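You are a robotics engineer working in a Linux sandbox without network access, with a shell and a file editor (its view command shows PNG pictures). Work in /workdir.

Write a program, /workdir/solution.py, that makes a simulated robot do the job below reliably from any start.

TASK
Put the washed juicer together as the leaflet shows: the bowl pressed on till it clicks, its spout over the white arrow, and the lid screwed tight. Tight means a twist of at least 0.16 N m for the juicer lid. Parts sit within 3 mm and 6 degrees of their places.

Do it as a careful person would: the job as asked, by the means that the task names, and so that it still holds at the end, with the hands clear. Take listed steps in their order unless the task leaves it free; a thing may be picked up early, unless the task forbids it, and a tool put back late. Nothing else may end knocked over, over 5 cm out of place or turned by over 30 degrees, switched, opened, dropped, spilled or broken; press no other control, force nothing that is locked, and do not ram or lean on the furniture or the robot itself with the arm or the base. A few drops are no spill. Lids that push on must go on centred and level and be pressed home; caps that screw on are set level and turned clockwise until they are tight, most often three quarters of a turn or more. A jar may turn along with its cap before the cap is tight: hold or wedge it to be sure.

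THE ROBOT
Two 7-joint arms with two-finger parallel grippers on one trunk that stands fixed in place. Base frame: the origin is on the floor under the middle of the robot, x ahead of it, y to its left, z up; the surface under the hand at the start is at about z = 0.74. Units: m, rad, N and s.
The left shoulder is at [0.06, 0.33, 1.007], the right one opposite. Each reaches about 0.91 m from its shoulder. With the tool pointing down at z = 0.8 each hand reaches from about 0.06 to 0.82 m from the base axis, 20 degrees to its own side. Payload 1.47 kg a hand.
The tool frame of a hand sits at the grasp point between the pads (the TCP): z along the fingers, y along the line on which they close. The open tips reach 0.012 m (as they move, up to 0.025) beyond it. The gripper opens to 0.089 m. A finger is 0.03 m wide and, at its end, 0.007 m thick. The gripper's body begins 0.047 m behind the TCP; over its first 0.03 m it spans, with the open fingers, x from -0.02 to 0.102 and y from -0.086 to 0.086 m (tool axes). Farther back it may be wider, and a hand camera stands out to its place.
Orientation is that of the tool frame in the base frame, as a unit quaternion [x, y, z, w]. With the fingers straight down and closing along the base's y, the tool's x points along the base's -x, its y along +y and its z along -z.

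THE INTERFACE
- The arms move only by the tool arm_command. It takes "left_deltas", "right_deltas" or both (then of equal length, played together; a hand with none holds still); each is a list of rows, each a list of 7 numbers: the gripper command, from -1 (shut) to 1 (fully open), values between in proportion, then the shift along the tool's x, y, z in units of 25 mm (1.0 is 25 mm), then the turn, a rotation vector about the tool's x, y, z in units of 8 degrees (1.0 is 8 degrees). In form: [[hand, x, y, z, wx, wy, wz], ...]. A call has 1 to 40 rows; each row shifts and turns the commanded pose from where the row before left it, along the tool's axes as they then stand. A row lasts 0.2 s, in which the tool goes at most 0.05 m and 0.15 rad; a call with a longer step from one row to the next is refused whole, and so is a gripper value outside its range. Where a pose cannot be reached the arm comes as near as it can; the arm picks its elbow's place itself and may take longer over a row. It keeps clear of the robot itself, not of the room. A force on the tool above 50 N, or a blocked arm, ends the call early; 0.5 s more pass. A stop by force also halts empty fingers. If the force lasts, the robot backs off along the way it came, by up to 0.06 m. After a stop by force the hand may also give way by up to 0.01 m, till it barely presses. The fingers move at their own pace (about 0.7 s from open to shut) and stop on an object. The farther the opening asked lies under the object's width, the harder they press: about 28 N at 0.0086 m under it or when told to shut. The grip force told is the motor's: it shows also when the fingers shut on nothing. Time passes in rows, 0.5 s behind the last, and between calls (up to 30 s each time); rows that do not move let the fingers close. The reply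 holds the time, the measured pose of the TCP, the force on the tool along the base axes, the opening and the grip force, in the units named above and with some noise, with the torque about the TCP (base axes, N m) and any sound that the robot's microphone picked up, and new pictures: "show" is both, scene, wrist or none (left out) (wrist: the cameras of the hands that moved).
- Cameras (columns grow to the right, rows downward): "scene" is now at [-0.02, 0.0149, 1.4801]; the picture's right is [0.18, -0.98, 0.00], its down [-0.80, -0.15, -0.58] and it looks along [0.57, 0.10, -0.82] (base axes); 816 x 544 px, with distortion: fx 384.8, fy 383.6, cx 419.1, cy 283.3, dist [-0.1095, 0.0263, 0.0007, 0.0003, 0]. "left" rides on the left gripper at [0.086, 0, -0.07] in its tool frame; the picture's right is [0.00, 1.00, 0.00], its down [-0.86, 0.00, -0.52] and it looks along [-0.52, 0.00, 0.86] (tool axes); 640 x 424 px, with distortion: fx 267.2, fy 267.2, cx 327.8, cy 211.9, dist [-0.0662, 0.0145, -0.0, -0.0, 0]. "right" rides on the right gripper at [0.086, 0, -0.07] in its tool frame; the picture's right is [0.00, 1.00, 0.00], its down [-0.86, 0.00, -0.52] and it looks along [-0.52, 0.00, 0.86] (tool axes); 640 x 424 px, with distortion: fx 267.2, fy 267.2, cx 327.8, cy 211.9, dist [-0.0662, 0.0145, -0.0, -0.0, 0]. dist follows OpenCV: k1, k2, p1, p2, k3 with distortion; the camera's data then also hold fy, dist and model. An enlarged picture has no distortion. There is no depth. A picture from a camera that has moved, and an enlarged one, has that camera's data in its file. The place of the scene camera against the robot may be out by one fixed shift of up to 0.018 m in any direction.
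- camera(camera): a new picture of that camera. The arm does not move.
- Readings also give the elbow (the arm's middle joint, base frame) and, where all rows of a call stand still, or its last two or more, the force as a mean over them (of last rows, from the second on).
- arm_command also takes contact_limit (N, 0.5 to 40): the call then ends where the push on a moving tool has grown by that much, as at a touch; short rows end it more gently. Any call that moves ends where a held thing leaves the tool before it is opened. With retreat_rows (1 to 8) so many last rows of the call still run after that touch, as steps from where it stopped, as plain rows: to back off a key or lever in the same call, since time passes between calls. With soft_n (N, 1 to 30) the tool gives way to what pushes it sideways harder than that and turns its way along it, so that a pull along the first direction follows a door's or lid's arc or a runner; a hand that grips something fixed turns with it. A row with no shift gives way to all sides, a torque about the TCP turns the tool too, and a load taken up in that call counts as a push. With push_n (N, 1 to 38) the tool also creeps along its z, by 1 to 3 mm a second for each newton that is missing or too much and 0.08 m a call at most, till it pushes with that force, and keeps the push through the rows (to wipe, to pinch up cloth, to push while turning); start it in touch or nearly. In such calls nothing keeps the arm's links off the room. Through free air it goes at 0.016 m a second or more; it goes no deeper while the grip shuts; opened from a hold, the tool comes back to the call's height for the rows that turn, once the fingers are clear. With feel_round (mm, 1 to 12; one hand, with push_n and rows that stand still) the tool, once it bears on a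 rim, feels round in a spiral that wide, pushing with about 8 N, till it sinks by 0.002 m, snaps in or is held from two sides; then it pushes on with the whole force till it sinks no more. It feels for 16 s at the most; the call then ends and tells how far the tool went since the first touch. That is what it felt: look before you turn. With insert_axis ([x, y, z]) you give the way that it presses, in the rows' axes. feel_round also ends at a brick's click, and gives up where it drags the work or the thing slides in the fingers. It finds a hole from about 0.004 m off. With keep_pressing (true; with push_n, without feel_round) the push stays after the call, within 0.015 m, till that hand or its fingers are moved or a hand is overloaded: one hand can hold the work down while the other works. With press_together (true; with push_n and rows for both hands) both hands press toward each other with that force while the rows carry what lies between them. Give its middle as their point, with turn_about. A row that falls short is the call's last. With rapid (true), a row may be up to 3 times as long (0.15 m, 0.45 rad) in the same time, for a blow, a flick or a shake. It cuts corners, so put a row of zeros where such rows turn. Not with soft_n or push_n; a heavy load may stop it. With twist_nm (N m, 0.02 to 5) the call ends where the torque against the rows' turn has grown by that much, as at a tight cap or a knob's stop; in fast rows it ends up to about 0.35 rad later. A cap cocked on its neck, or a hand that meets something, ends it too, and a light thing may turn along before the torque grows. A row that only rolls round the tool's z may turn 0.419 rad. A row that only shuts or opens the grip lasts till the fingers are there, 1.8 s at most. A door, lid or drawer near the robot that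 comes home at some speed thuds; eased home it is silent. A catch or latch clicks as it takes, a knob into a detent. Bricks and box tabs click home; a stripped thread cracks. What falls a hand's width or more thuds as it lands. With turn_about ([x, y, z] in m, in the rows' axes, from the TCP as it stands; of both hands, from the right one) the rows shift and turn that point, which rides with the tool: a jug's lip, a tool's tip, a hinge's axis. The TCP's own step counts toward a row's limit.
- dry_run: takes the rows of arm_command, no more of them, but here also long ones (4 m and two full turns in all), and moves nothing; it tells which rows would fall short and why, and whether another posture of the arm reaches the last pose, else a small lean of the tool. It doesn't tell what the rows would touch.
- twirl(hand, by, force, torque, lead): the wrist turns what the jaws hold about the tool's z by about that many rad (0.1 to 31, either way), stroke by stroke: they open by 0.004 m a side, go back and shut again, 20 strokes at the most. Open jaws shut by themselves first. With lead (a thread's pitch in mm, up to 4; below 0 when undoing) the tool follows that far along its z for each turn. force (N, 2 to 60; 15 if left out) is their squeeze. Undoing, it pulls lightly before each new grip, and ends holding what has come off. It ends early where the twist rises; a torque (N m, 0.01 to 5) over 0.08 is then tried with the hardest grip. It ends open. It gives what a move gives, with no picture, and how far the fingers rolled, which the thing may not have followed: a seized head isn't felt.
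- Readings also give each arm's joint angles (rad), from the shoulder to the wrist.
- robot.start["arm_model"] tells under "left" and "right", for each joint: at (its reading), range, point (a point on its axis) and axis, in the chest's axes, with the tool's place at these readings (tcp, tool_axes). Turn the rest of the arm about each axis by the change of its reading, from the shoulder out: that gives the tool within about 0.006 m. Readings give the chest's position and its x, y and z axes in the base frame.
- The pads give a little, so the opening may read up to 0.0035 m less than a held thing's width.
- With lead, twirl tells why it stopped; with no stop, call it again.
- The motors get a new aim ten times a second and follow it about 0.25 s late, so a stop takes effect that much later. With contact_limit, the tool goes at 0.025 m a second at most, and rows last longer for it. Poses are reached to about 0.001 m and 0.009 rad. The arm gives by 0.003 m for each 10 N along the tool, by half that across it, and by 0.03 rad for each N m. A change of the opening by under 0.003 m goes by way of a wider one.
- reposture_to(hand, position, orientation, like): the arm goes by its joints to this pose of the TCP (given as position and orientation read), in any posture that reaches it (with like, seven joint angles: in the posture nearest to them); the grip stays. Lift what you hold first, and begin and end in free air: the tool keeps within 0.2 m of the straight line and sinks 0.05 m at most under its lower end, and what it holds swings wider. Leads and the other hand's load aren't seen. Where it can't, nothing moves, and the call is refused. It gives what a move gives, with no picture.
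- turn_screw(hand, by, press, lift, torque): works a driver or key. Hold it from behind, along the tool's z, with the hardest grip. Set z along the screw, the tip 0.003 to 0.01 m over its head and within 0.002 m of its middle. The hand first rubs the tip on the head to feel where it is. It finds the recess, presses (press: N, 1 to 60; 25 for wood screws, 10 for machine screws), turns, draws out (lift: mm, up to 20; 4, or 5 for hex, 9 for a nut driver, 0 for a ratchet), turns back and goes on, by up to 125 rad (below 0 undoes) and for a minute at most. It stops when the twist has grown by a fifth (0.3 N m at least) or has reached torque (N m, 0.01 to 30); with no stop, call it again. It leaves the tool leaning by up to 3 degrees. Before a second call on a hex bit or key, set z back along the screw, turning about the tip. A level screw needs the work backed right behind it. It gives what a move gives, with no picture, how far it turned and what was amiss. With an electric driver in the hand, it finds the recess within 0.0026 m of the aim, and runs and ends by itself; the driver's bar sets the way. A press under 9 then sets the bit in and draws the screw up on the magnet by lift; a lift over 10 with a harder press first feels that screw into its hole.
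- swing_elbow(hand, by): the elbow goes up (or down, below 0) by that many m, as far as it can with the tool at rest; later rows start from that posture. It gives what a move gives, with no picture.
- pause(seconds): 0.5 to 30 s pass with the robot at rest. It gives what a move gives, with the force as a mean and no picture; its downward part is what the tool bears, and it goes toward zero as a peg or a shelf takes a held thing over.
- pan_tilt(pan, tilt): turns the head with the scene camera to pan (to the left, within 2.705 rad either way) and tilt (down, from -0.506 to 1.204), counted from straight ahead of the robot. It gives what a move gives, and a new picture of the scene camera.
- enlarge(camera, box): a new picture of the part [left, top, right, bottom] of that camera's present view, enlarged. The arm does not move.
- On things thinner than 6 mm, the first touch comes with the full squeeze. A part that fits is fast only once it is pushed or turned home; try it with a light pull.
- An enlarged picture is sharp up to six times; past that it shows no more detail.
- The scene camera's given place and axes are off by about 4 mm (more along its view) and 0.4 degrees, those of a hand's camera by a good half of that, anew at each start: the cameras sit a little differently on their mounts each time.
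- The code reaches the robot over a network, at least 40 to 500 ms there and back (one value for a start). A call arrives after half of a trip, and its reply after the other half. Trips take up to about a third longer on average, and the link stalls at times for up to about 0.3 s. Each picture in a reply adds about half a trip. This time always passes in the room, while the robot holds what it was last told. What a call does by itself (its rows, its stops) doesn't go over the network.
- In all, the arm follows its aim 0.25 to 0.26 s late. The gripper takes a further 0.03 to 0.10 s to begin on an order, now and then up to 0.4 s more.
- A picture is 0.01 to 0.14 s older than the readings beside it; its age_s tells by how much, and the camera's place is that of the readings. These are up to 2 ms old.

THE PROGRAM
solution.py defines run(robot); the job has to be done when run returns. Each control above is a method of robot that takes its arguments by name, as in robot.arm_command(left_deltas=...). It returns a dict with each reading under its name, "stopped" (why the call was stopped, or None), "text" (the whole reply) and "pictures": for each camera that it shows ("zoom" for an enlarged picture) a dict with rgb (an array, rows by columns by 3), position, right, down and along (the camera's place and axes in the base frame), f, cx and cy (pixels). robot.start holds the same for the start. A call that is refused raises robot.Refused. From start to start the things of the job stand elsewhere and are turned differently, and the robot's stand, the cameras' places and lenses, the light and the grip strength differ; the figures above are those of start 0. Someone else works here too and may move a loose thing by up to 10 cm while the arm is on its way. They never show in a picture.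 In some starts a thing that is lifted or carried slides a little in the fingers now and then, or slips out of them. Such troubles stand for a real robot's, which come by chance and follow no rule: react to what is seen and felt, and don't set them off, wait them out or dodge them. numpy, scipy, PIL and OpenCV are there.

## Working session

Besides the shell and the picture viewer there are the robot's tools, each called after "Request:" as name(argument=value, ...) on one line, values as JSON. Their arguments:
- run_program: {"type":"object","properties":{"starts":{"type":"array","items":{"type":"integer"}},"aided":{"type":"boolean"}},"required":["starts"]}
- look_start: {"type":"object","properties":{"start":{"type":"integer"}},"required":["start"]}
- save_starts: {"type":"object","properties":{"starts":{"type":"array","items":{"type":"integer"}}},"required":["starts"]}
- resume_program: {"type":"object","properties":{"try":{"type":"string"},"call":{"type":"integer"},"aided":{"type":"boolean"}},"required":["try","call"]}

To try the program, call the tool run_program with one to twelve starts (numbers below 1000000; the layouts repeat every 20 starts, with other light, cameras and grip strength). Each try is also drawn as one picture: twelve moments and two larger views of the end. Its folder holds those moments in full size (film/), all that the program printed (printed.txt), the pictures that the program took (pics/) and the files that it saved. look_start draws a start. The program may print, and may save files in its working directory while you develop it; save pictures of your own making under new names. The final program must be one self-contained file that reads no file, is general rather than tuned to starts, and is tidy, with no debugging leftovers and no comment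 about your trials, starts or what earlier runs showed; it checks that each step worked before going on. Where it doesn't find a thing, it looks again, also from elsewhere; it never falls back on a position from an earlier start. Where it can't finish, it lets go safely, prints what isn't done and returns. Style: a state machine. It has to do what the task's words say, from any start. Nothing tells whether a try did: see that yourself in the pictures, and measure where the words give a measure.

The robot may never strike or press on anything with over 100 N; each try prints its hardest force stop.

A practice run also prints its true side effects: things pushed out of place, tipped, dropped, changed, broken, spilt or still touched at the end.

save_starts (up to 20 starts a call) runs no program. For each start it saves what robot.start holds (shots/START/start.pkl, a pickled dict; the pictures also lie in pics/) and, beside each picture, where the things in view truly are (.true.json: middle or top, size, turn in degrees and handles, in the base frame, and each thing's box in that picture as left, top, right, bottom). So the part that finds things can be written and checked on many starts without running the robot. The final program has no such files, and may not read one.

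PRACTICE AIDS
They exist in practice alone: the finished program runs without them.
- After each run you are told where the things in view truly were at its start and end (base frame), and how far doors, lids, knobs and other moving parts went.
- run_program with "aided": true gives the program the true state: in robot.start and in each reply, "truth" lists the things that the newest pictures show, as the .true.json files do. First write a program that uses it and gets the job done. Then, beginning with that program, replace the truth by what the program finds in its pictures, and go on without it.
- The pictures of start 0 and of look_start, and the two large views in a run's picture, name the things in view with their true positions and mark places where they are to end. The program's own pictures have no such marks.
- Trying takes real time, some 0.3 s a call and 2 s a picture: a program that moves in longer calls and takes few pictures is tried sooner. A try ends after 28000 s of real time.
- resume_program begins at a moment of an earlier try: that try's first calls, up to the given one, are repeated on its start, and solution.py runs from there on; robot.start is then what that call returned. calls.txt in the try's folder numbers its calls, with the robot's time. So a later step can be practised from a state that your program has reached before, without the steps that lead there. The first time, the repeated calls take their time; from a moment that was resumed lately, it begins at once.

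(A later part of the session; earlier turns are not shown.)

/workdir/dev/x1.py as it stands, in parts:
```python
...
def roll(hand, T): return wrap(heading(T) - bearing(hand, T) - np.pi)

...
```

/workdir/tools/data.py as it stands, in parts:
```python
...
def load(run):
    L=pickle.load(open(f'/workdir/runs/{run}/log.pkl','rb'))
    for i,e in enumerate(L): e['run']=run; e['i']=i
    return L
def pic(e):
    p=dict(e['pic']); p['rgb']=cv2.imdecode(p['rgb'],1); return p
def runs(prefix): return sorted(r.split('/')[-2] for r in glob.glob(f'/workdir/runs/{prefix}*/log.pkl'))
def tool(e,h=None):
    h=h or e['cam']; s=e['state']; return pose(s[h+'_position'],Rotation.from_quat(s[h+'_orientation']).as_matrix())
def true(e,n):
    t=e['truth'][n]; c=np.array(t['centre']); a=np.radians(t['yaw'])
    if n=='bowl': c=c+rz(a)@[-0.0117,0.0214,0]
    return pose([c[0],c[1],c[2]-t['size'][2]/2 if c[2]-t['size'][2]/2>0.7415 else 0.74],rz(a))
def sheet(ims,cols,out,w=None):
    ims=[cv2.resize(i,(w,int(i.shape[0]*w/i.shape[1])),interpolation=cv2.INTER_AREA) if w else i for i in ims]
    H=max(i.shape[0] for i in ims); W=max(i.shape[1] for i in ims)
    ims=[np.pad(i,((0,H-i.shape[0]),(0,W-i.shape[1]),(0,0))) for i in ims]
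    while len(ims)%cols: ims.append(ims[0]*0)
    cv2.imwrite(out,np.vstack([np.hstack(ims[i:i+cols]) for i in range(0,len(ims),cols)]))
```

View /tmp/a.png

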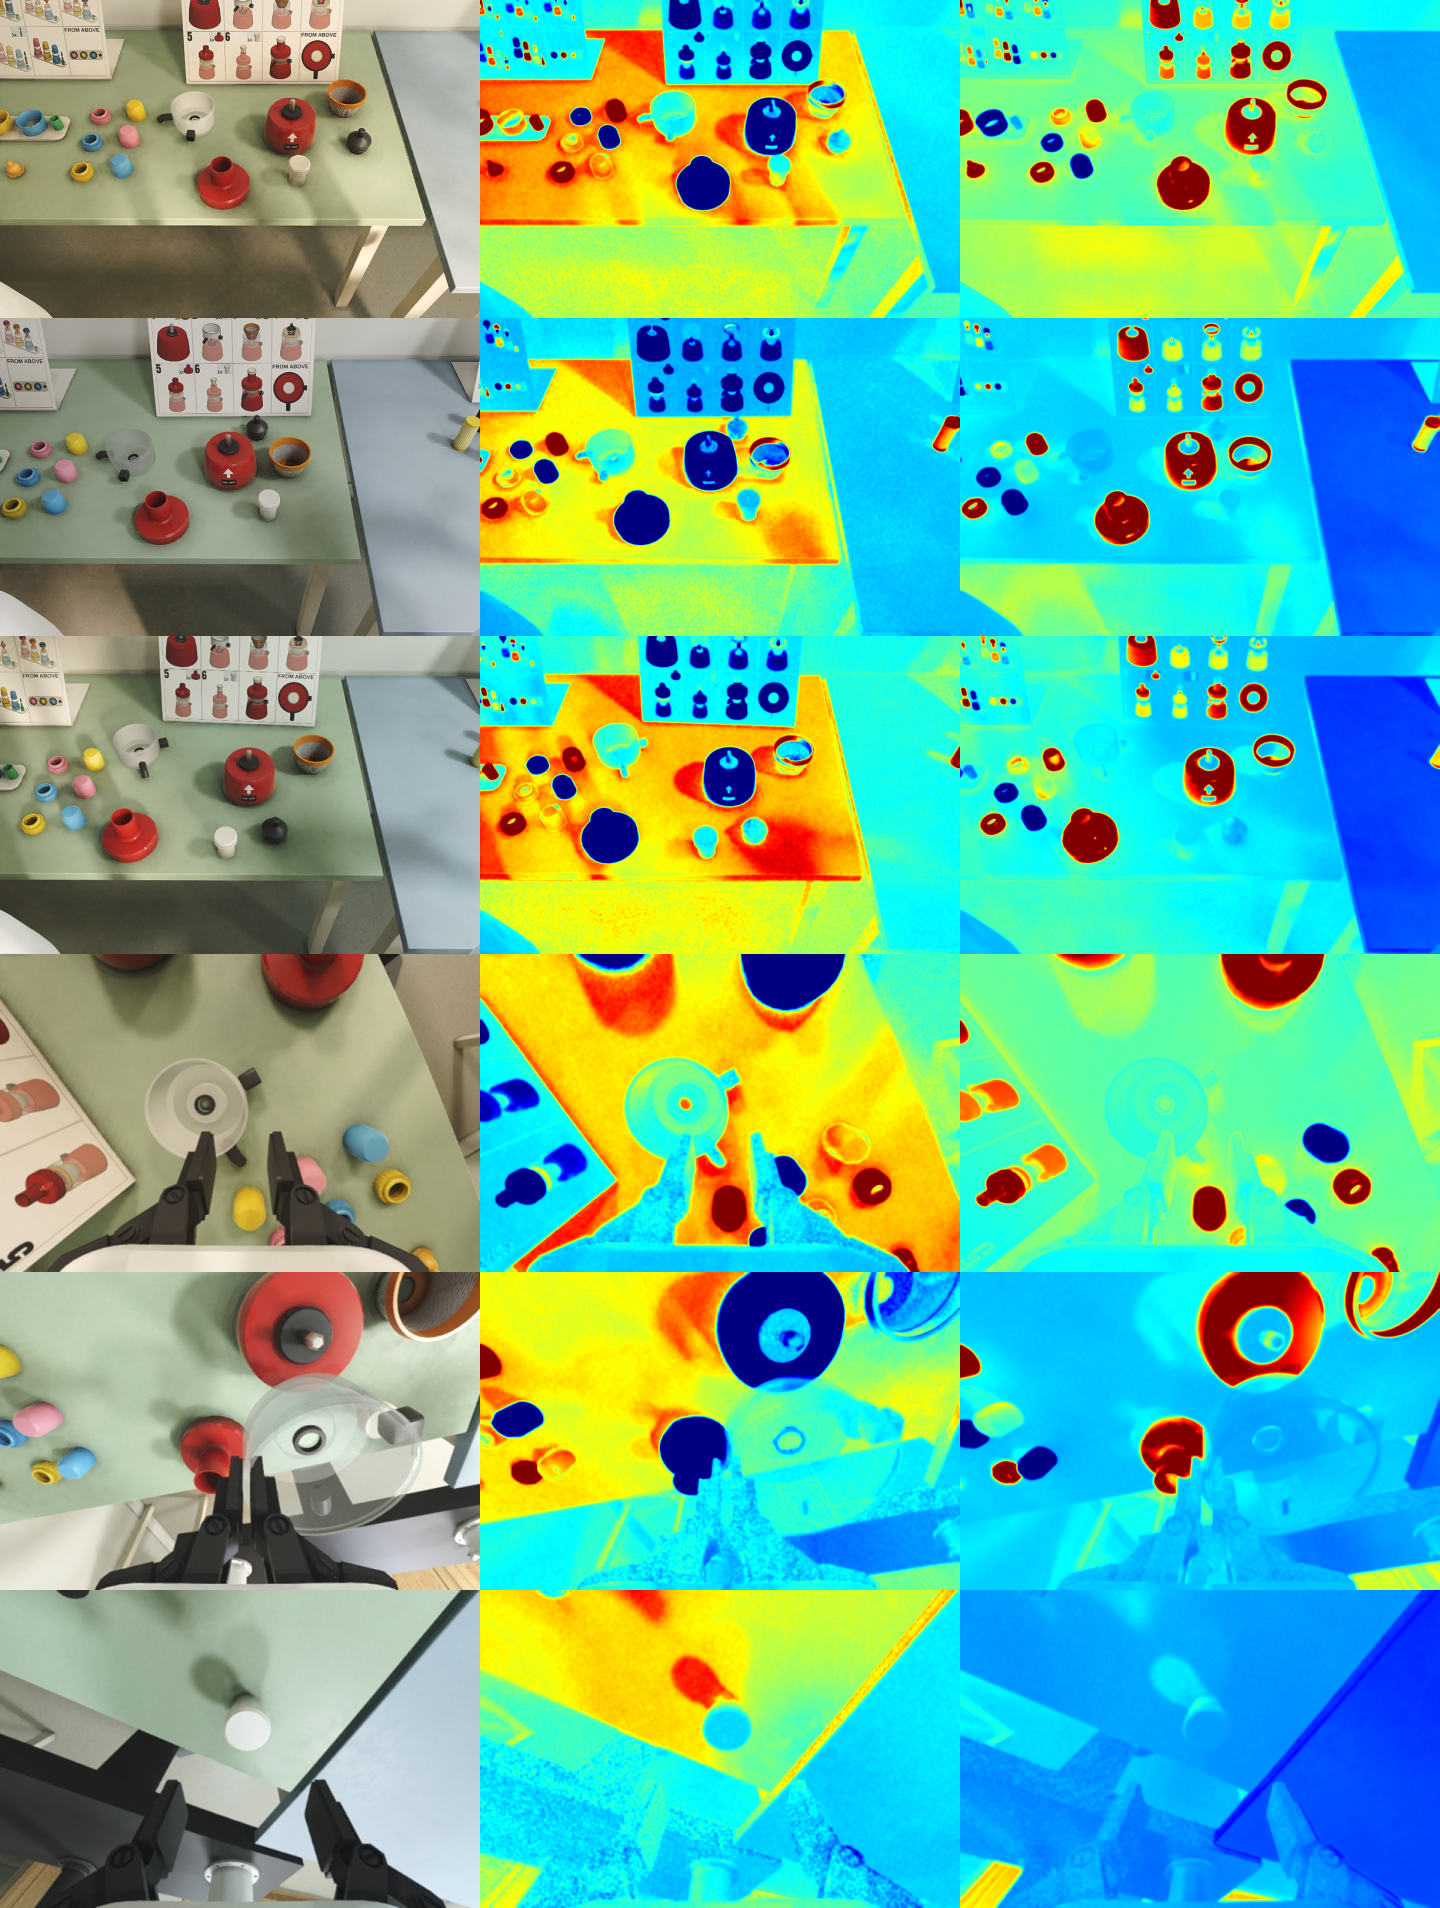

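```bash
mkdir -p /workdir/src; cd /workdir; cat > src/a_geometry.py <<'E'
import math
from dataclasses import dataclass, field

import cv2
import numpy as np
from scipy.spatial.transform import Rotation

TABLE = 0.74
UP = np.array([0.0, 0.0, 1.0])
DOWN = np.diag([-1.0, 1.0, -1.0])
MM, DEG = 0.001, math.pi / 180


# ---------------------------------------------------------------- geometry

def wrap(angle):
    return (angle + math.pi) % (2 * math.pi) - math.pi


def unit(v):
    return v / (np.linalg.norm(v, axis=-1, keepdims=True) + 1e-12)


def turn(vector):
    return cv2.Rodrigues(np.asarray(vector, float))[0]


def turn_vector(R):
    return Rotation.from_matrix(R).as_rotvec()


def rz(angle):
    return turn(angle * UP)


def level(angle):
    """The horizontal unit vector of this azimuth."""
    return np.array([math.cos(angle), math.sin(angle), 0.0])


def azimuth(v):
    return math.atan2(v[1], v[0])


def pose(position=(0, 0, 0), R=np.eye(3)):
    T = np.eye(4)
    T[:3, :3], T[:3, 3] = R, position
    return T


def moved(T, shift):
    return pose(T[:3, 3] + shift, T[:3, :3])


def turned(T, vector, about):
    R = turn(vector)
    return pose(about + R @ (T[:3, 3] - about), R @ T[:3, :3])


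def inverse(T):
    return pose(-T[:3, :3].T @ T[:3, 3], T[:3, :3].T)


def place(T, points):
    return np.asarray(points) @ T[:3, :3].T + T[:3, 3]


def tilt(X):
    return math.acos(np.clip(X[2, 2], -1, 1))


def righting(X):
    """The shortest turn that stands the z axis of X upright."""
    return unit(np.cross(X[:3, 2], UP)) * tilt(X)


def apart(A, B):
    return float(np.linalg.norm(A[:3, 3] - B[:3, 3]))


E
cat > src/b_vision.py <<'E'
# ---------------------------------------------------------------- shapes

class Shape:
    """A body of revolution. Each loop lists (r, z) corners in mm, anticlockwise, with one colour letter a face."""

    CELL = 0.5 * MM

    def __init__(self, *loops):
        self.loops = loops
        corners = [np.array(c, float) * MM for c, _ in loops]
        self.start = np.vstack(corners)
        self.end = np.vstack([np.roll(c, -1, 0) for c in corners])
        self.colour = np.array([letter for _, letters in loops for letter in letters])
        first = np.cumsum([0] + [len(c) for c in corners])
        self.before = np.concatenate([np.roll(np.arange(a, b), 1) for a, b in zip(first, first[1:])])
        along = unit(self.end - self.start)
        self.normal = along[:, ::-1] * [1, -1]
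        self.bend = np.arctan2(-(along * self.normal[self.before]).sum(1), (along * along[self.before]).sum(1))
        self.radius, self.height = self.start.max(0)
        self.solid = np.zeros((600, 160), np.uint8)
        for c, (_, letters) in zip(corners, loops):
            if CLEAR not in letters:
                cv2.fillPoly(self.solid, [np.round(c / self.CELL).astype(np.int32)], 1)
        self.solid = cv2.erode(self.solid, np.ones((3, 3), np.uint8))

    def carrying(self, other, height):
        """This body with another one on its axis, the other's foot at that height."""
        return Shape(*self.loops, *[([(r, z + height / MM) for r, z in c], letters) for c, letters in other.loops])

    def hidden(self, points, eye):
        reach = np.arange(2 * MM, 0.11, 1.2 * MM, dtype=np.float32)[:, None, None]
        rays = points.astype(np.float32) + reach * unit(eye - points).astype(np.float32)
        r, z = np.hypot(rays[..., 0], rays[..., 1]) / self.CELL, rays[..., 2] / self.CELL
        return cv2.remap(self.solid, r, z, cv2.INTER_NEAREST).any(0)

    def seen_from(self, eye, spacing):
        """Contour points with their tangents, and surface points with colours and areas, as seen from the eye."""
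        far, side = math.hypot(eye[0], eye[1]), azimuth(eye)

        def facing(face, phi):
            n, corner = self.normal[face], self.start[face]
            return n[:, 0] * (far * np.cos(phi) - corner[:, 0]) + n[:, 1] * (eye[2] - corner[:, 1])

        def spun(rz_, phi):
            return np.c_[rz_[:, 0] * np.cos(phi + side), rz_[:, 0] * np.sin(phi + side), rz_[:, 1]]

        def spread(counts):
            counts = np.ceil(counts).astype(int)
            face = np.repeat(np.arange(len(counts)), counts)
            return face, (np.arange(len(face)) - np.repeat(np.cumsum(counts) - counts, counts) + 0.5) / counts[face]

        face, t = spread(2 * math.pi * self.start[:, 0] / spacing)
        phi, other = 2 * math.pi * t, self.before[face]
        a, b = facing(face, phi) > 0, facing(other, phi) > 0
        crease = (abs(self.bend[face]) > 35 * DEG) | (self.colour[face] != self.colour[other])
        keep = ((a != b) & (self.bend[face] > 0)) | (crease & (a | b))
        keep &= (self.colour[face] != UNSEEN) | (self.colour[other] != UNSEEN)
        points = [spun(self.start[face], phi)[keep]]
        tangents = [spun(np.tile([1.0, 0.0], (len(phi), 1)), phi + math.pi / 2)[keep]]

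        span = self.end - self.start
        length = np.linalg.norm(span, axis=1)
        outer = (self.normal[:, 0] > 0.05) & (self.colour != UNSEEN)
        slope = self.normal[:, 1] / np.where(outer, self.normal[:, 0], 1)
        graze = (self.start[:, 0] - slope * (eye[2] - self.start[:, 1])) / (far + 1e-9)
        face, t = spread(length / spacing * (outer & (abs(graze) < 1)))
        for sign in (-1, 1):
            phi = sign * np.arccos(graze[face])
            points.append(spun(self.start[face] + t[:, None] * span[face], phi))
            tangents.append(spun(unit(span[face]), phi))
        points, tangents = np.vstack(points), np.vstack(tangents)
        shown = ~self.hidden(points, eye)

        area = length * math.pi * (self.start[:, 0] + self.end[:, 0]) * (self.colour != UNSEEN)
        face, t = spread(area / (1.5 * spacing) ** 2)
        phi = np.arange(len(face)) * 2.39996
        skin = spun(self.start[face] + t[:, None] * span[face], phi)
        weight = np.maximum(facing(face, phi), 0) / np.linalg.norm(eye - skin, axis=1)
        front = np.flatnonzero(weight > 0.1)
        front = front[~self.hidden(skin[front], eye)]
        return points[shown], tangents[shown], skin[front], self.colour[face[front]], weight[front]


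RED, ORANGE, GREY, BLACK, WHITE, CLEAR, UNSEEN = 'rogkwc-'

#SHAPES#

# ---------------------------------------------------------------- pictures

def ramp(values, none, full):
    return np.clip((values - none) / (full - none), 0, 1)


def blurred(image, sigma):
    return cv2.GaussianBlur(image, (0, 0), sigma)


def lookup(image, uv):
    flat = np.asarray(uv, np.float32).reshape(-1, uv.shape[-2], 2)
    return cv2.remap(image, flat, None, cv2.INTER_LINEAR).reshape(uv.shape[:-1] + image.shape[2:])


class View:
    """A picture with its camera, and the maps of colours and of edge directions that are made from it."""

    def __init__(self, picture, correction=np.eye(4), covers=()):
        self.given = pose(picture['position'], np.array([picture[k] for k in ('right', 'down', 'along')]).T)
        self.T = self.given @ correction
        self.focal = np.array([picture['f'], picture.get('fy', picture['f'])])
        self.centre = np.array([picture['cx'], picture['cy']])
        self.distortion = picture.get('dist', [0] * 5)
        rgb = blurred(picture['rgb'].astype(np.float32), 0.8)
        self.size = np.array(rgb.shape[1::-1])
        self.open = np.zeros(rgb.shape[:2], np.float32)
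        self.open[3:-3, 3:-3] = 1
        for corners in covers:
            outline = cv2.convexHull(self.project(corners).astype(np.float32))
            cv2.fillConvexPoly(self.open, np.round(outline).astype(np.int32), 0)
        self.map_colours(rgb)
        self.map_edges(rgb)

    def map_colours(self, rgb):
        """Colours are judged against the green table, which shows the light's strength and cast."""
        r, g, b = np.moveaxis(np.log(rgb + 10), 2, 0)
        light, green, warm = (r + g + b) / 3, g - (r + b) / 2, (r - b) / 2
        table = green > 0.7 * np.percentile(green, 90)
        table &= light >= np.percentile(light[table], 40)
        self.light, warm, green = (light - np.median(light[table]), warm - np.median(warm[table]),
                                   green - np.median(green[table]))
        grey = ramp(green, -0.025, -0.06) * ramp(green, -0.32, -0.24) * ramp(abs(warm), 0.24, 0.14)
        self.colours = {
            RED: ramp(green, -0.25, -0.4) * ramp(warm, 0.15, 0.3),
            ORANGE: ramp(warm, 0.15, 0.3) * ramp(green, -0.42, -0.3) * ramp(green, 0.16, 0.08),
            BLACK: ramp(self.light, -0.4, -0.8) * ramp(green, 0.02, -0.03) * ramp(warm, 0.3, 0.2),
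            WHITE: ramp(self.light, -0.5, -0.1) * grey,
            CLEAR: ramp(self.light, -0.8, -0.5) * grey,
            GREY: ramp(green, 0.03, -0.03) * ramp(green, -0.4, -0.3)}
        self.table = ramp(green, -0.07, -0.04) * ramp(abs(warm), 0.2, 0.15)

    def map_edges(self, rgb):
        """Each pixel holds (cos, sin) of twice the edge's direction; faint and strong edges count alike."""
        mix = np.array([[0.33, 0.33, 0.33], [-1.25, 2.5, -1.25], [0.6, 0, -0.6]], np.float32)
        channels = rgb @ mix.T
        gx, gy = (cv2.Sobel(channels, cv2.CV_32F, *d, scale=1 / 8) for d in ((1, 0), (0, 1)))
        tensor = np.dstack([(gx * gx - gy * gy).sum(2), 2 * (gx * gy).sum(2)])
        strongest = cv2.dilate(np.linalg.norm(tensor, axis=2), np.ones((5, 5), np.uint8))
        faint = (0.012 * blurred(channels[..., 0], 3) + 1.0) ** 2
        self.edges = {0: tensor * (self.open / (strongest + faint))[..., None]}

    def edge_map(self, width):
        """The edge map widened to about that many pixels."""
        sigma = min((0, 1.5, 3, 6), key=lambda s: abs(s + 1 - width))
        if sigma not in self.edges:
            self.edges[sigma] = blurred(self.edges[0], sigma) * math.hypot(1, sigma) ** 0.75
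        return self.edges[sigma]

    def project(self, points, T=None):
        local = place(inverse(self.T if T is None else T), points)
        xy = np.clip(local[..., :2] / np.maximum(local[..., 2:], 1e-3), -3, 3)
        x, y = xy[..., 0], xy[..., 1]
        k1, k2, p1, p2, k3 = self.distortion
        r2 = x * x + y * y
        k = 1 + r2 * (k1 + r2 * (k2 + r2 * k3))
        return self.centre + self.focal * np.stack([x * k + 2 * p1 * x * y + p2 * (r2 + 2 * x * x),
                                                    y * k + 2 * p2 * x * y + p1 * (r2 + 2 * y * y)], -1)

    def scale(self, point):
        """Pixels a metre at that point."""
        return self.focal[0] / max((point - self.T[:3, 3]) @ self.T[:3, 2], 0.03)


# ---------------------------------------------------------------- fitting shapes to pictures

@dataclass
class Match:
    X: np.ndarray
    edges: float = 0.0
    colour: float = 0.0

    @property
    def score(self):
        return self.edges + 0.5 * self.colour


class Outline:
    """A shape at a pose as one view shows it, and how that moves in the picture under small twists."""

    def __init__(self, view, shape, X, others=(), spacing=None):
        self.view = view
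        eye = view.T[:3, 3]
        self.pivot = place(X, shape.height / 2 * UP)
        spacing = spacing or (shape.radius + shape.height) / 40
        points, tangents, skin, colour, weight = shape.seen_from(place(inverse(X), eye), spacing)
        points, tangents, skin = place(X, points), tangents @ X[:3, :3].T, place(X, skin)

        def in_sight(P):
            free = lookup(view.open, view.project(P)[None])[0] > 0.5
            for other, Y in others:
                free &= ~other.hidden(place(inverse(Y), P), place(inverse(Y), eye))
            return free

        keep, front = in_sight(points), in_sight(skin)
        self.share = keep.mean()
        self.points, self.skin, self.colour, self.weight = points[keep], skin[front], colour[front], weight[front]
        self.uv = view.project(self.points)
        self.normal = unit(view.project(self.points + 1e-4 * tangents[keep]) - self.uv)[:, ::-1] * [1, -1]
        self.twice = np.c_[self.normal[:, 0] ** 2 - self.normal[:, 1] ** 2, 2 * self.normal.prod(1)]
        self.usable = keep.sum() >= 12 and front.sum() >= 3

    def flow(self, points, twists):
        """Picture motion of the points for each twist (shift, turn about the pivot): twists x points x 2."""
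        motion = twists[:, None, :3] + np.cross(twists[:, None, 3:], points - self.pivot)
        return (self.view.project(points + 0.01 * motion) - self.view.project(points)) / 0.01

    def agreement(self, twists, amounts, width):
        """Edge and colour agreement, each up to 1, for each row of amounts of the twists."""
        def spots(points):
            return self.view.project(points) + np.tensordot(amounts, self.flow(points, twists), 1)
        edges = (lookup(self.view.edge_map(width), spots(self.points)) * self.twice).sum(2)
        uv, colour = spots(self.skin), 0
        for letter in set(self.colour):
            these = self.colour == letter
            colour = colour + lookup(self.view.colours[letter], uv[:, these]) @ self.weight[these]
        return np.clip(edges, 0, 1).mean(1), colour / self.weight.sum()

    def pull(self, twists, width):
        """Weighted equations that draw each contour point along its normal to the edge nearby."""
        steps = np.linspace(-2.5, 2.5, 21)[:, None] * width
        found = (lookup(self.view.edges[0], self.uv + steps[..., None] * self.normal) * self.twice).sum(2)
        votes = np.maximum(found, 0) ** 3 * np.exp(-0.5 * (steps / width) ** 2)
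        total = votes.sum(0) * width / 4
        weight = np.sqrt(total / (total + 0.2))
        offset = (votes * steps).sum(0) / (votes.sum(0) + 1e-9)
        return (self.flow(self.points, twists) * self.normal).sum(2).T * weight[:, None], offset * weight

    def twisted(self, X, twist):
        return moved(turned(X, twist[3:], self.pivot), twist[:3])


def freedoms(shift=(0, 0, 0), turns=(0, 0, 0), axes=np.eye(3)):
    """Twists of one standard deviation along and about the given axes."""
    rows = [np.r_[s * a, 0, 0, 0] for s, a in zip(shift, axes.T) if s]
    return np.array(rows + [np.r_[0, 0, 0, t * a] for t, a in zip(turns, axes.T) if t])


def fit(view, shape, X, twists, others=(), rounds=3, polish=True):
    """The pose near X that suits the picture best: a shrinking random search, then least squares on the edges."""
    random = np.random.default_rng(0)
    total, spread = np.zeros(len(twists)), np.eye(len(twists))
    for _ in range(rounds):
        outline = Outline(view, shape, X, others, (shape.radius + shape.height) / 20)
        if not outline.usable:
            return Match(X)
        motion = np.tensordot(spread, outline.flow(outline.points, twists), 1)
        width = 0.25 * np.linalg.norm((motion * outline.normal).sum(2), axis=0).mean()
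        amounts = random.standard_normal((200 * len(twists), len(twists))) @ spread
        amounts[0] = 0
        edges, colour = outline.agreement(twists, amounts, width)
        best = amounts[np.argsort(-edges - 0.5 * colour + 0.004 * ((total + amounts) ** 2).sum(1))[:12]]
        total, X = total + best[0], outline.twisted(X, best[0] @ twists)
        scatter = (best - best[0]).T @ (best - best[0]) / len(best)
        spread = np.linalg.cholesky(0.7 * scatter + 0.04 * spread.T @ spread).T
    for width in (2.5, 2, 1.5, 1.5) if polish else ():
        outline = Outline(view, shape, X, others)
        if not outline.usable:
            return Match(X)
        A, b = outline.pull(twists, width)
        step = np.linalg.solve(A.T @ A + 8 * np.eye(len(twists)), A.T @ b - 8 * total)
        total, X = total + step, outline.twisted(X, step @ twists)
    return judged(view, shape, X, others, 1 if polish else 3)


def judged(view, shape, X, others=(), width=1):
    outline = Outline(view, shape, X, others)
    if not outline.usable:
        return Match(X)
    edges, colour = outline.agreement(np.zeros((1, 6)), np.zeros((1, 1)), width)
    trust = min(1, outline.share / 0.4)
    return Match(X, float(edges[0]) * trust, float(colour[0]) * trust)


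E
cat > src/shapes.py <<'E'
MOTOR = Shape(([(0, 0), (59, 0), (63, 5), (62, 30), (57.5, 62), (52.5, 85), (23, 85), (23, 94), (5.3, 94), (5.3, 125), (0, 125)], '-rrrrrkkgg-'))
BOWL = Shape(([(9, 3), (22, 3), (22, 0), (43, 0), (52, 40), (52, 64), (49, 64), (49, 40), (41, 4), (9, 4)], '---ccc----'),
             ([(9, 12), (12.5, 12), (12.5, 19), (9, 19)], 'kkkk'))
SIEVE = Shape(([(13, 0), (30, 0), (31, 5), (46, 49), (48, 49), (48, 63), (44.5, 63), (43, 49), (29, 5), (13, 4)], 'oogoooogoo'))
AUGER = Shape(([(0, 0), (20, 0), (28, 35), (18, 44), (8, 48), (8, 64), (6, 66), (0, 66)], 'kkkkkkk-'))
LID = Shape(([(55, 0), (58, 0), (58, 20), (55, 26), (26, 27), (22.5, 31), (22.5, 85), (20.5, 85), (20.5, 24), (55, 22)], 'rrrrrrrrrr'))
PUSHER = Shape(([(0, 0), (18, 0), (18, 48), (24, 50), (24, 63), (21, 66), (0, 66)], 'wwwwww-'))
E
cat > tools/vis.py <<'E'
import sys; sys.path.insert(0,'/workdir/tools')
from data import load,pic,runs,tool,true,sheet
import glob
_src=''.join(open(f).read() for f in sorted(glob.glob('/workdir/src/[a-z]_*.py'))).replace('#SHAPES#',open('/workdir/src/shapes.py').read())
open('/tmp/built.py','w').write(_src)
exec(compile(_src,'/tmp/built.py','exec'))
SH=dict(motor=MOTOR,bowl=BOWL,sieve=SIEVE,auger=AUGER,lid=LID,pusher=PUSHER)
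def overlay(rgb,view,shape,X,k=2,pad=25,col=(255,255,0),others=(),gamma=0.75):
    o=Outline(view,shape,X,others)
    if len(o.uv)==0: return np.zeros((50,50,3),np.uint8)
    lo=np.maximum(o.uv.min(0)-pad,0).astype(int); hi=np.minimum(o.uv.max(0)+pad,view.size).astype(int)
    if k is None: k=380/max(hi-lo)
    im=(255*(rgb[lo[1]:hi[1],lo[0]:hi[0],::-1]/255.)**gamma).astype(np.uint8)
    im=cv2.resize(im,None,fx=k,fy=k,interpolation=cv2.INTER_CUBIC)
    for u,v in (o.uv-lo+0.5)*k-0.5: cv2.circle(im,(int(u*16),int(v*16)),14,col,-1,cv2.LINE_AA,4)
    return im
E
python - <<'E'
import sys; sys.path.insert(0,'tools')
from vis import *
import time
ims=[]
for e in load('003_start7'):
    p=pic(e); v=View(p); n=e['tag']; X=true(e,n); t=time.time()
    m=fit(v,SH[n],X,freedoms((0.003,0.003,0)))
    print(n,np.round((m.X-X)[:3,3]*1000,1),round(m.edges,2),round(m.colour,2),round(time.time()-t,2))
    im=overlay(p['rgb'],v,SH[n],m.X,k=1,pad=12); ims.append(cv2.resize(im,None,fx=480/max(im.shape),fy=480/max(im.shape),interpolation=cv2.INTER_CUBIC))
sheet(ims,4,'/tmp/a.png')
E
```

```text
bowl [2.8 0.3 0. ] 0.3 0.93 0.02
bowl [2.4 1.  0. ] 0.26 0.78 0.02
lid [2.2 0.1 0. ] 0.48 0.95 0.02
lid [ 3.8 -0.5  0. ] 0.4 0.91 0.02
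motor [ 2.2 -0.4  0. ] 0.56 0.97 0.02
motor [ 3.2 -0.3  0. ] 0.48 0.79 0.02
sieve [ 0.4 -0.5  0. ] 0.24 0.27 0.03
sieve [-1.4 -0.7  0. ] 0.26 0.43 0.03
auger [-1.1 -0.3  0. ] 0.26 0.83 0.02
auger [-1.1 -0.7  0. ] 0.2 0.8 0.02
pusher [ 1.2 -1.3  0. ] 0.29 0.97 0.02
pusher [-0.7 -1.3  0. ] 0.4 0.7 0.02
```

View /tmp/a.png

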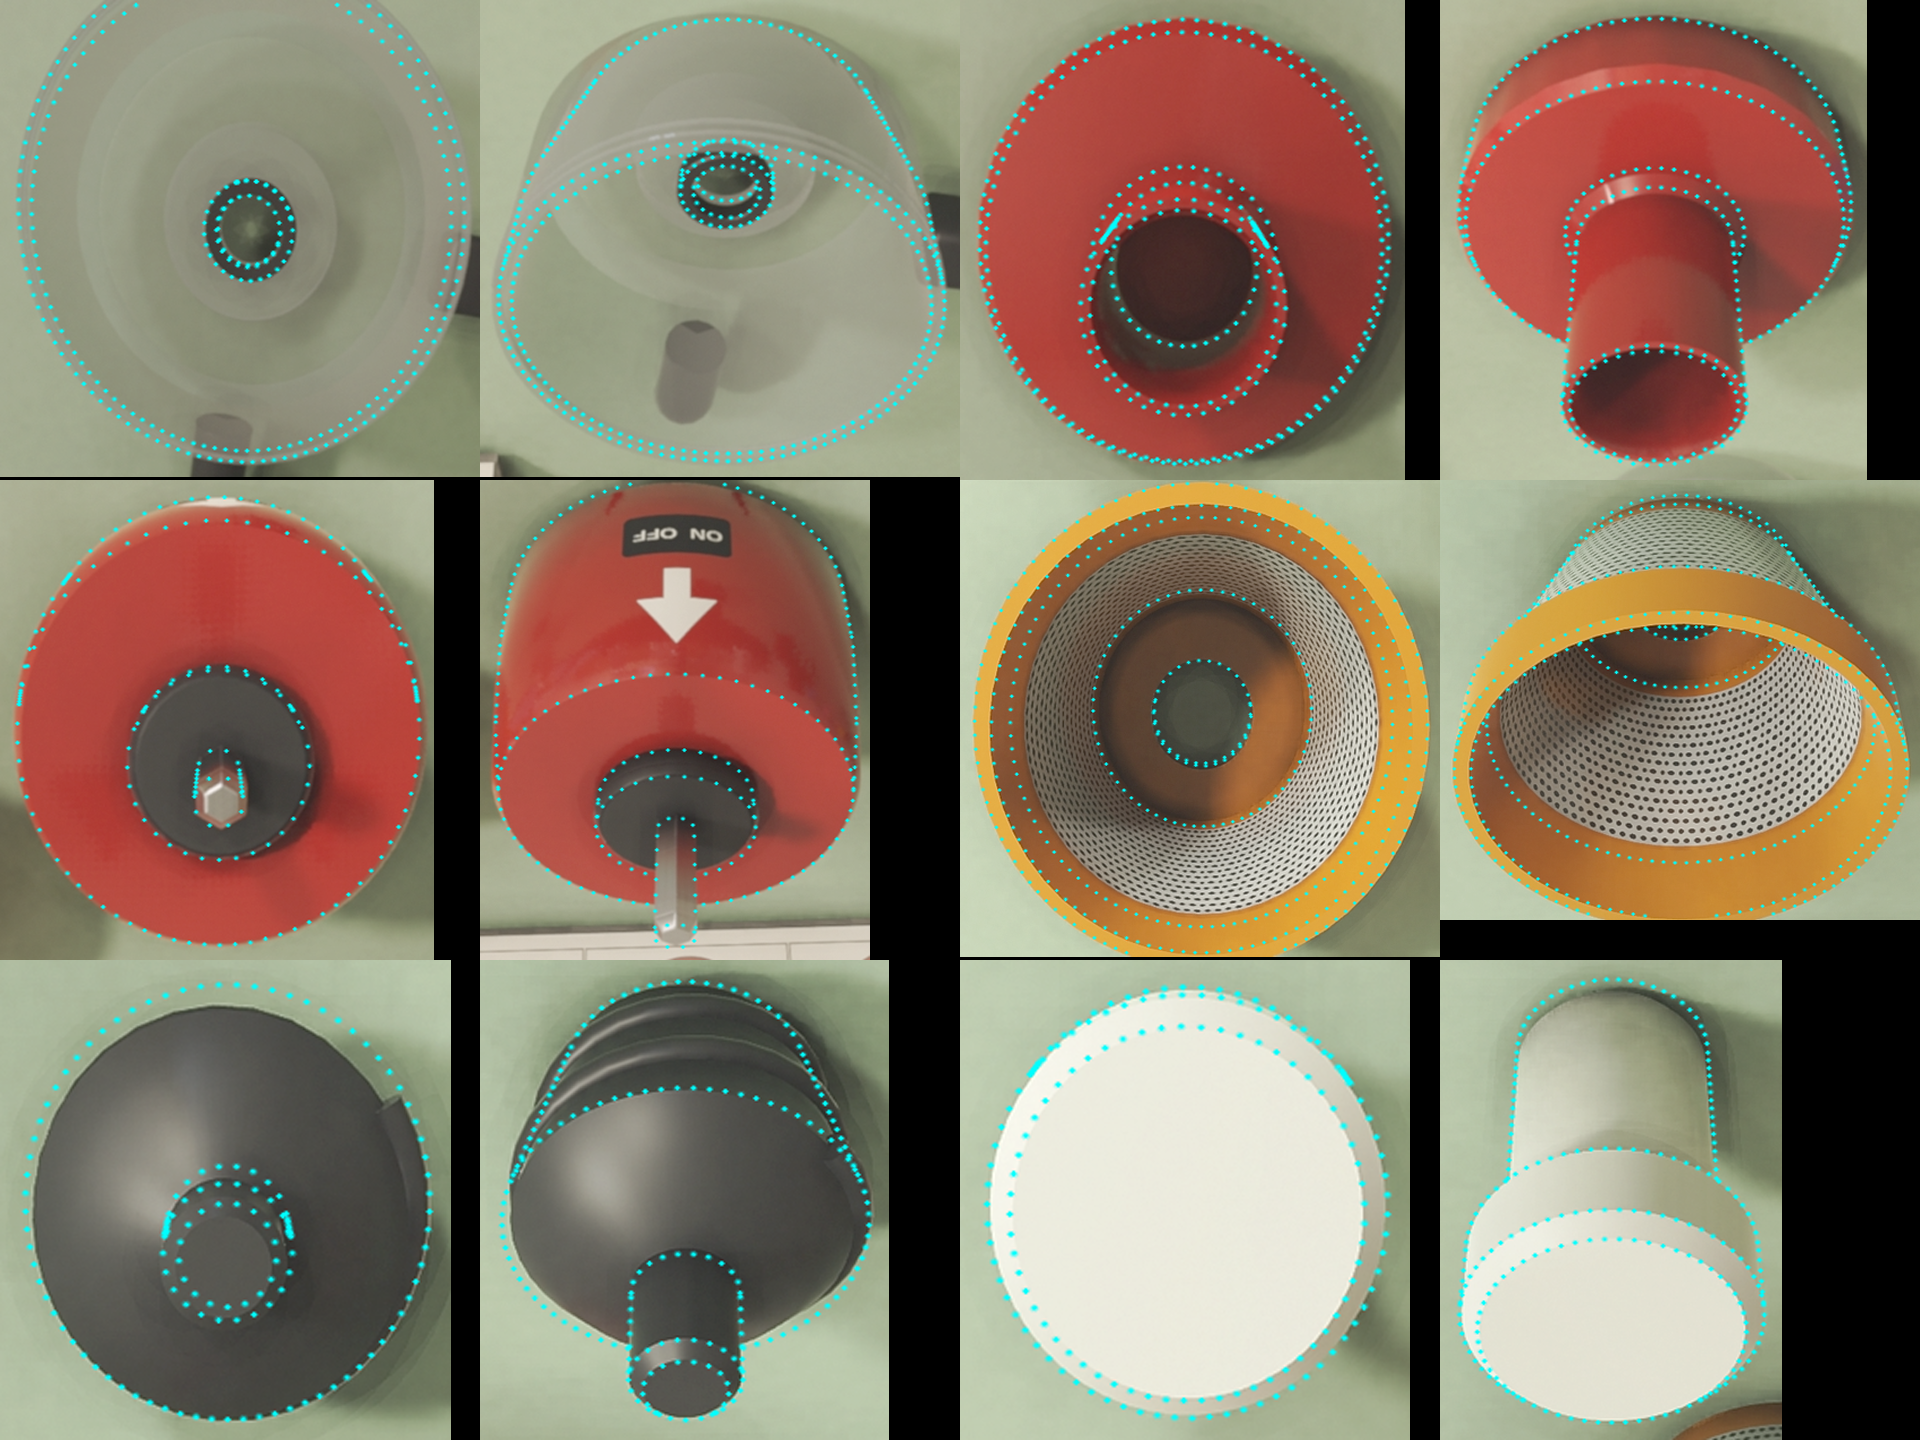

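```bash
cd /workdir; cat >> src/b_vision.py <<'E'
def gripper_covers(T, width):
    """Convex corner sets that hold the fingers, their links and the palm of a hand at T."""
    def slab(z, x, inner, outer):
        return [(sx * x, y, z) for sx in (-1, 1) for y in (inner, outer)]
    half, tip = width / 2, tip_reach(width)
    finger = slab(tip, 0.015, half - 0.001, half + 0.008) + slab(tip - 0.044, 0.018, half - 0.001, half + 0.017)
    link = slab(tip - 0.040, 0.018, half + 0.001, half + 0.026) + slab(-0.06, 0.02, 0.004, 0.052 + half / 2)
    palm = slab(-0.052, 0.028, -0.075, 0.075) + slab(-0.075, 0.045, -0.075, 0.075)
    return [place(T, np.array(c) * [1, side, 1]) for c in (finger, link) for side in (-1, 1)] + [place(T, palm)]


def tip_reach(width):
    """How far the finger tips lie beyond the TCP at this opening."""
    return float(np.interp(width, (0.02, 0.048, 0.07, 0.089), (0.025, 0.023, 0.018, 0.012)))


E
cat >> tools/vis.py <<'E'
def mkview(e,corr=np.eye(4)):
    p=pic(e); h=e['cam']
    return View(p,corr,gripper_covers(tool(e),e['state'][h+'_grip_width']) if h in ('left','right') else ()),p['rgb']
E
python - <<'E'
import sys; sys.path.insert(0,'tools')
from vis import *
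ims=[]
L=load('016_start0')
for tag,n in (('calib','motor'),('entry','lid'),('beside','pusher'),('beside','auger'),('beside','sieve'),('grasp','sieve')):
    e=[e for e in L if e['tag']==tag and e['name']==n][0]; v,rgb=mkview(e)
    im=(255*(rgb[...,::-1]/255.)**0.6).astype(np.uint8).copy(); cs,_=cv2.findContours(v.open.astype(np.uint8),cv2.RETR_LIST,cv2.CHAIN_APPROX_NONE); cv2.drawContours(im,cs,-1,(0,255,255),1); ims.append(im[150:])
sheet(ims,3,'/tmp/a.png')
E
```

```text
(no output)
```

View /tmp/a.png

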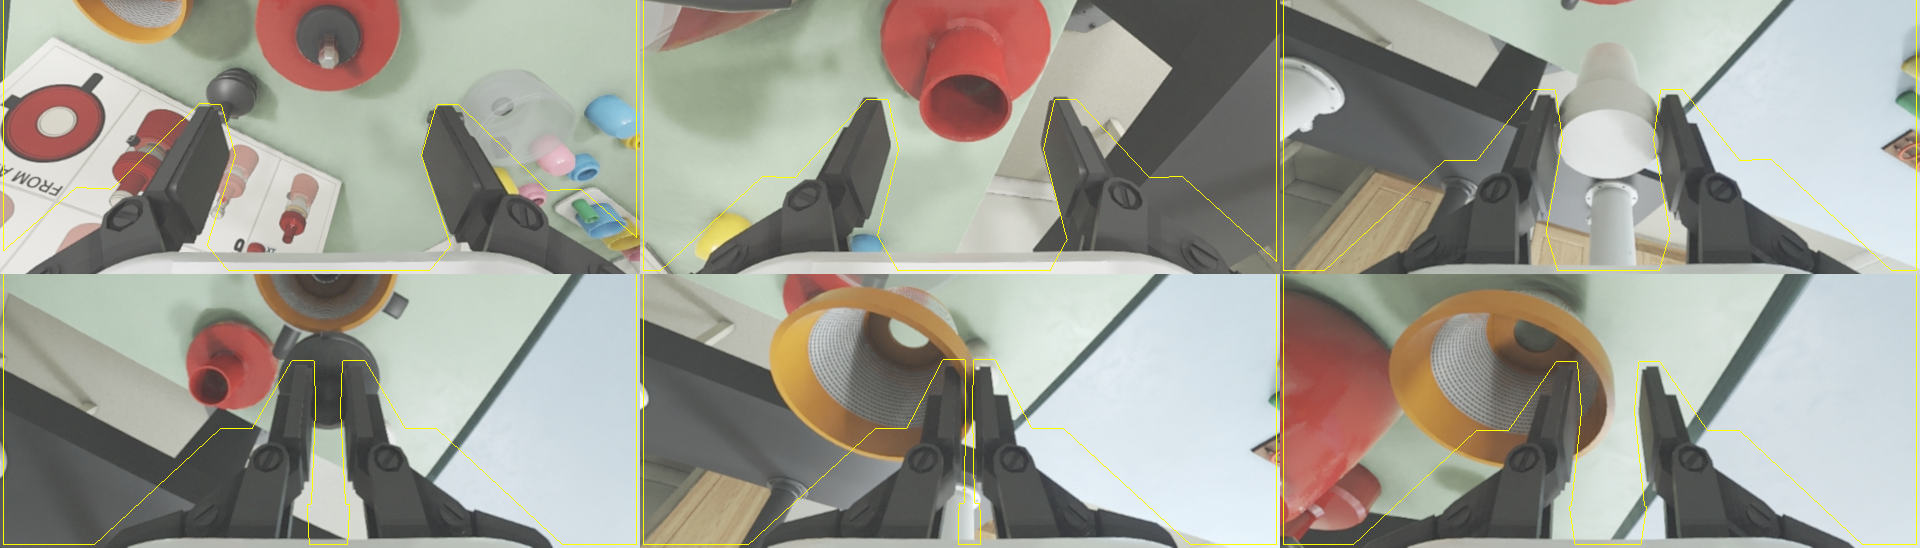

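```bash
cd /workdir; python - <<'E'
import re
s=open('src/b_vision.py').read()
s=s.replace("finger = slab(tip, 0.015, half - 0.001, half + 0.008) + slab(tip - 0.044, 0.018, half - 0.001, half + 0.017)","finger = slab(tip, 0.014, half - 0.0005, half + 0.007) + slab(tip - 0.044, 0.016, half - 0.0005, half + 0.013)")
s=s.replace("link = slab(tip - 0.040, 0.018, half + 0.001, half + 0.026) + slab(-0.06, 0.02, 0.004, 0.052 + half / 2)","link = slab(tip - 0.042, 0.015, half + 0.002, half + 0.019) + slab(-0.062, 0.018, half / 2, 0.036 + 0.7 * half)")
open('src/b_vision.py','w').write(s)
E
cat > src/shapes.py <<'E'
MOTOR = Shape(([(0, 0), (60, 0), (63, 6), (62, 30), (58.5, 62), (53, 85), (23.5, 85), (23.5, 94), (5.6, 94), (5.6, 125), (0, 125)], '-rrrrrkkgg-'))
BOWL = Shape(([(9, 0), (52, 0), (52, 64), (49, 64), (49, 4), (9, 4)], '-cc---'),
             ([(9, 13), (12.5, 13), (12.5, 19), (9, 19)], 'kkkk'))
SIEVE = Shape(([(13, 0), (28, 0), (29.5, 4), (45, 49), (48, 51), (48, 63), (44.5, 63), (41, 45), (28, 4), (13, 4)], 'oogoooogoo'))
AUGER = Shape(([(0, 0), (20, 0), (26.7, 35), (8, 48), (8, 64), (6, 66), (0, 66)], 'kkkkkk-'))
LID = Shape(([(55, 0), (58, 0), (58, 18), (55, 22), (25, 27), (22.5, 31), (22.5, 85), (20.5, 85), (20.5, 22), (55, 18)], 'rrrrrrrrrr'))
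PUSHER = Shape(([(0, 0), (17.5, 0), (17.5, 48), (23.7, 50), (23.7, 63), (21, 66), (0, 66)], 'wwwwww-'))
E
cat > tools/bundle.py <<'E'
from vis import *
import pickle
R=runs('016'); OBS=[]
for r in R:
    L=load(r)
    for k,e in enumerate(L):
        if e['cam'] not in ('left','right'): continue
        n=e['name']; names=[]
        if e['tag']=='calib': names=['motor']+[m for m in ('bowl','sieve','auger','lid','pusher') if 'juicer '+m in e['seen']]
        elif e['tag'] in ('hover','entry','grasp') and 'juicer '+n in e['seen']:
            nxt=[f for f in L[k+1:k+4] if f['name']==n and f['tag']=='shut']
            if nxt and np.linalg.norm(true(e,n)[:3,3]-true(L[nxt[0]['i']-1],n)[:3,3])<0.0015: names=[n]
        if not names: continue
        v,_=mkview(e); v.colours=None; v.light=v.table=None; v.edges[0]=v.edges[0]
        OBS.append((e,v,names))
print(len(OBS))
cams=sorted({(e['run'],e['cam']) for e,_,_ in OBS}); C={c:np.zeros(6) for c in cams}
insts=sorted({(e['run'],n,tuple(e['truth'][n]['centre'][:2])) for e,_,ns in OBS for n in ns}); I={k:np.zeros(2) for k in insts}
loops={n:[[list(map(list,c)),l] for c,l in s.loops] for n,s in SH.items()}
X0={n:s.start.copy() for n,s in SH.items()}
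off={}; N=0
for n,s in SH.items(): off[n]=N; N+=2*len(s.start)
for c in cams: off[c]=N; N+=6
for k in insts: off[k]=N; N+=2
for it,width in enumerate((4,3,3,2.5,2,2,1.5,1.5,1.5,1.2,1.2,1.2)):
    H=np.zeros((N,N)); g=np.zeros(N); sc={n:[] for n in SH}
    for e,v,names in OBS:
        c=(e['run'],e['cam']); v.T=v.given@pose(C[c][:3],turn(C[c][3:]))
        for n in names:
            s=SH[n]; k=(e['run'],n,tuple(e['truth'][n]['centre'][:2])); X=moved(true(e,n),[*I[k],0])
            if n!='motor' and e['tag']=='calib' and it<3: continue
            o=Outline(v,s,X,[(MOTOR,true(e,'motor'))] if n!='motor' else ())
            if not o.usable or o.share<0.5: continue
            A,b=o.pull(np.eye(6)*1e-3,width); A*=1e3; Rc=v.T[:3,:3]
            Ac=np.c_[-A[:,:3]@Rc, -(A[:,3:]+np.cross(o.pivot-v.T[:3,3],A[:,:3]))@Rc]
            P=place(inverse(X),o.points); q=np.c_[np.hypot(P[:,0],P[:,1]),P[:,2]]; d=s.end-s.start
            t=np.clip(((q[:,None]-s.start)*d).sum(2)/(d*d).sum(1),0,1); f=np.linalg.norm(q[:,None]-s.start-t[...,None]*d,axis=2).argmin(1); t=t[np.arange(len(f)),f]
            rad=unit(P*[1,1,0])@X[:3,:3].T; ar=(A[:,:3]*rad).sum(1); az=A[:,2]; As=np.zeros((len(b),2*len(s.start))); nx=np.argsort(s.before); i=np.arange(len(b))
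            for ff,w in ((f,1-t),(nx[f],t)): As[i,2*ff]+=w*ar; As[i,2*ff+1]+=w*az
            J=np.c_[As,Ac,A[:,:2]]; idx=np.r_[off[n]+np.arange(As.shape[1]),off[c]+np.arange(6),off[k]+np.arange(2)]
            H[np.ix_(idx,idx)]+=J.T@J/8; g[idx]+=J.T@b/8
            sc[n].append(np.clip((lookup(v.edges[0],o.uv[None])[0]*o.twice).sum(1),0,1).mean())
    def prior(o,x,sig): 
        i=o+np.arange(len(x)); H[i,i]+=1/sig**2; g[i]-=x/sig**2
    for n,s in SH.items():
        sig=np.full(s.start.shape,(0.3 if it>1 else 0.001)*1e-3); sig[X0[n][:,0]==0,0]=1e-6; sig[(X0[n][:,1]==0)|(X0[n][:,1]==X0[n][:,1].max()),1]=1e-6
        prior(off[n],(s.start-X0[n]).ravel(),sig.ravel())
    for c in cams: prior(off[c],C[c],np.r_[[0.002]*3,[0.003]*3])
    for k in insts: prior(off[k],I[k],np.full(2,0.00005 if k[1]=='motor' else 0.0006 if k[1]=='bowl' else 0.0002))
    x=np.linalg.solve(H,g)
    for c in cams: C[c]+=x[off[c]:off[c]+6]
    for k in insts: I[k]+=x[off[k]:off[k]+2]
    for n,s in SH.items():
        new=(s.start+x[off[n]:off[n]+2*len(s.start)].reshape(-1,2))/MM; j=0; ls=[]
        for c,l in s.loops: ls.append(([tuple(p) for p in new[j:j+len(c)]],l)); j+=len(c)
        SH[n]=Shape(*ls)
    print(it,{n:round(float(np.mean(v)),2) for n,v in sc.items() if v})
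for n,s in SH.items(): print(n.upper(),'= Shape('+', '.join('(['+', '.join('(%g, %g)'%(round(r,1)+0,round(z,1)+0) for r,z in c)+'], %r)'%l for c,l in s.loops)+')')
A=np.array(list(C.values())); print('cam mean',np.round(A.mean(0)*1000,2),'sd',np.round(A.std(0)*1000,2))
print('bowl off',np.round(np.mean([rz(-np.radians([e for e,_,_ in OBS if e['run']==k[0] and tuple(e['truth']['bowl']['centre'][:2])==k[2]][0]['truth']['bowl']['yaw']))[:2,:2]@I[k] for k in insts if k[1]=='bowl'],0)*1000,2))
pickle.dump(C,open('/workdir/tools/cams.pkl','wb'))
E
cd tools; time python bundle.py
```

```text
213
0 {'motor': 0.37, 'bowl': 0.26, 'sieve': 0.31, 'auger': 0.21, 'lid': 0.31, 'pusher': 0.23}
1 {'motor': 0.5, 'bowl': 0.3, 'sieve': 0.41, 'auger': 0.33, 'lid': 0.36, 'pusher': 0.36}
2 {'motor': 0.53, 'bowl': 0.34, 'sieve': 0.47, 'auger': 0.36, 'lid': 0.37, 'pusher': 0.42}
3 {'motor': 0.6, 'bowl': 0.36, 'sieve': 0.52, 'auger': 0.35, 'lid': 0.48, 'pusher': 0.4}
4 {'motor': 0.61, 'bowl': 0.36, 'sieve': 0.54, 'auger': 0.39, 'lid': 0.52, 'pusher': 0.44}
5 {'motor': 0.61, 'bowl': 0.37, 'sieve': 0.55, 'auger': 0.39, 'lid': 0.56, 'pusher': 0.46}
6 {'motor': 0.61, 'bowl': 0.37, 'sieve': 0.56, 'auger': 0.4, 'lid': 0.55, 'pusher': 0.46}
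7 {'motor': 0.61, 'bowl': 0.38, 'sieve': 0.58, 'auger': 0.4, 'lid': 0.55, 'pusher': 0.48}
8 {'motor': 0.61, 'bowl': 0.39, 'sieve': 0.6, 'auger': 0.4, 'lid': 0.55, 'pusher': 0.48}
9 {'motor': 0.61, 'bowl': 0.41, 'sieve': 0.61, 'auger': 0.4, 'lid': 0.55, 'pusher': 0.49}
10 {'motor': 0.6, 'bowl': 0.43, 'sieve': 0.63, 'auger': 0.39, 'lid': 0.55, 'pusher': 0.48}
11 {'motor': 0.61, 'bowl': 0.44, 'sieve': 0.63, 'auger': 0.39, 'lid': 0.55, 'pusher': 0.49}
MOTOR = Shape(([(0, 0), (60, 0), (62.4, 6), (61, 29.9), (57.7, 62), (53, 83.9), (23.9, 84.9), (23.5, 91.9), (6, 94.1), (5.2, 125), (0, 125)], '-rrrrrkkgg-'))
BOWL = Shape(([(9, 0), (50.9, 0), (52.8, 64), (52.6, 64), (49, 4), (9, 4)], '-cc---'), ([(9.3, 13), (12.5, 12.9), (13.1, 18.3), (12.4, 19.1)], 'kkkk'))
SIEVE = Shape(([(14.3, 0), (28.2, 0), (30, 4), (45.1, 49), (48.7, 49.8), (48.7, 63), (45.3, 63), (41, 45.6), (29.3, 6.4), (13.3, 3.1)], 'oogoooogoo'))
AUGER = Shape(([(0, 0), (21.7, 0), (27.7, 32.9), (7.9, 47.5), (7.6, 64.1), (6.1, 66), (0, 66)], 'kkkkkk-'))
LID = Shape(([(55, 0), (57.3, 0), (57.6, 18), (57.6, 22.8), (25.7, 28.5), (21.9, 32.6), (21.5, 85), (20.9, 85), (20.5, 21.9), (55, 18)], 'rrrrrrrrrr'))
PUSHER = Shape(([(0, 0), (17.4, 0), (17.6, 48), (23.9, 49.6), (23.9, 62.7), (21.4, 66), (0, 66)], 'wwwwww-'))
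cam mean [-0.21  0.42 -1.65  0.22  0.69  0.85] sd [1.56 1.57 2.95 3.75 2.72 2.8 ]
bowl off [0.63 0.04]
real	0m21.923s
user	0m20.912s
sys	0m1.121s
```

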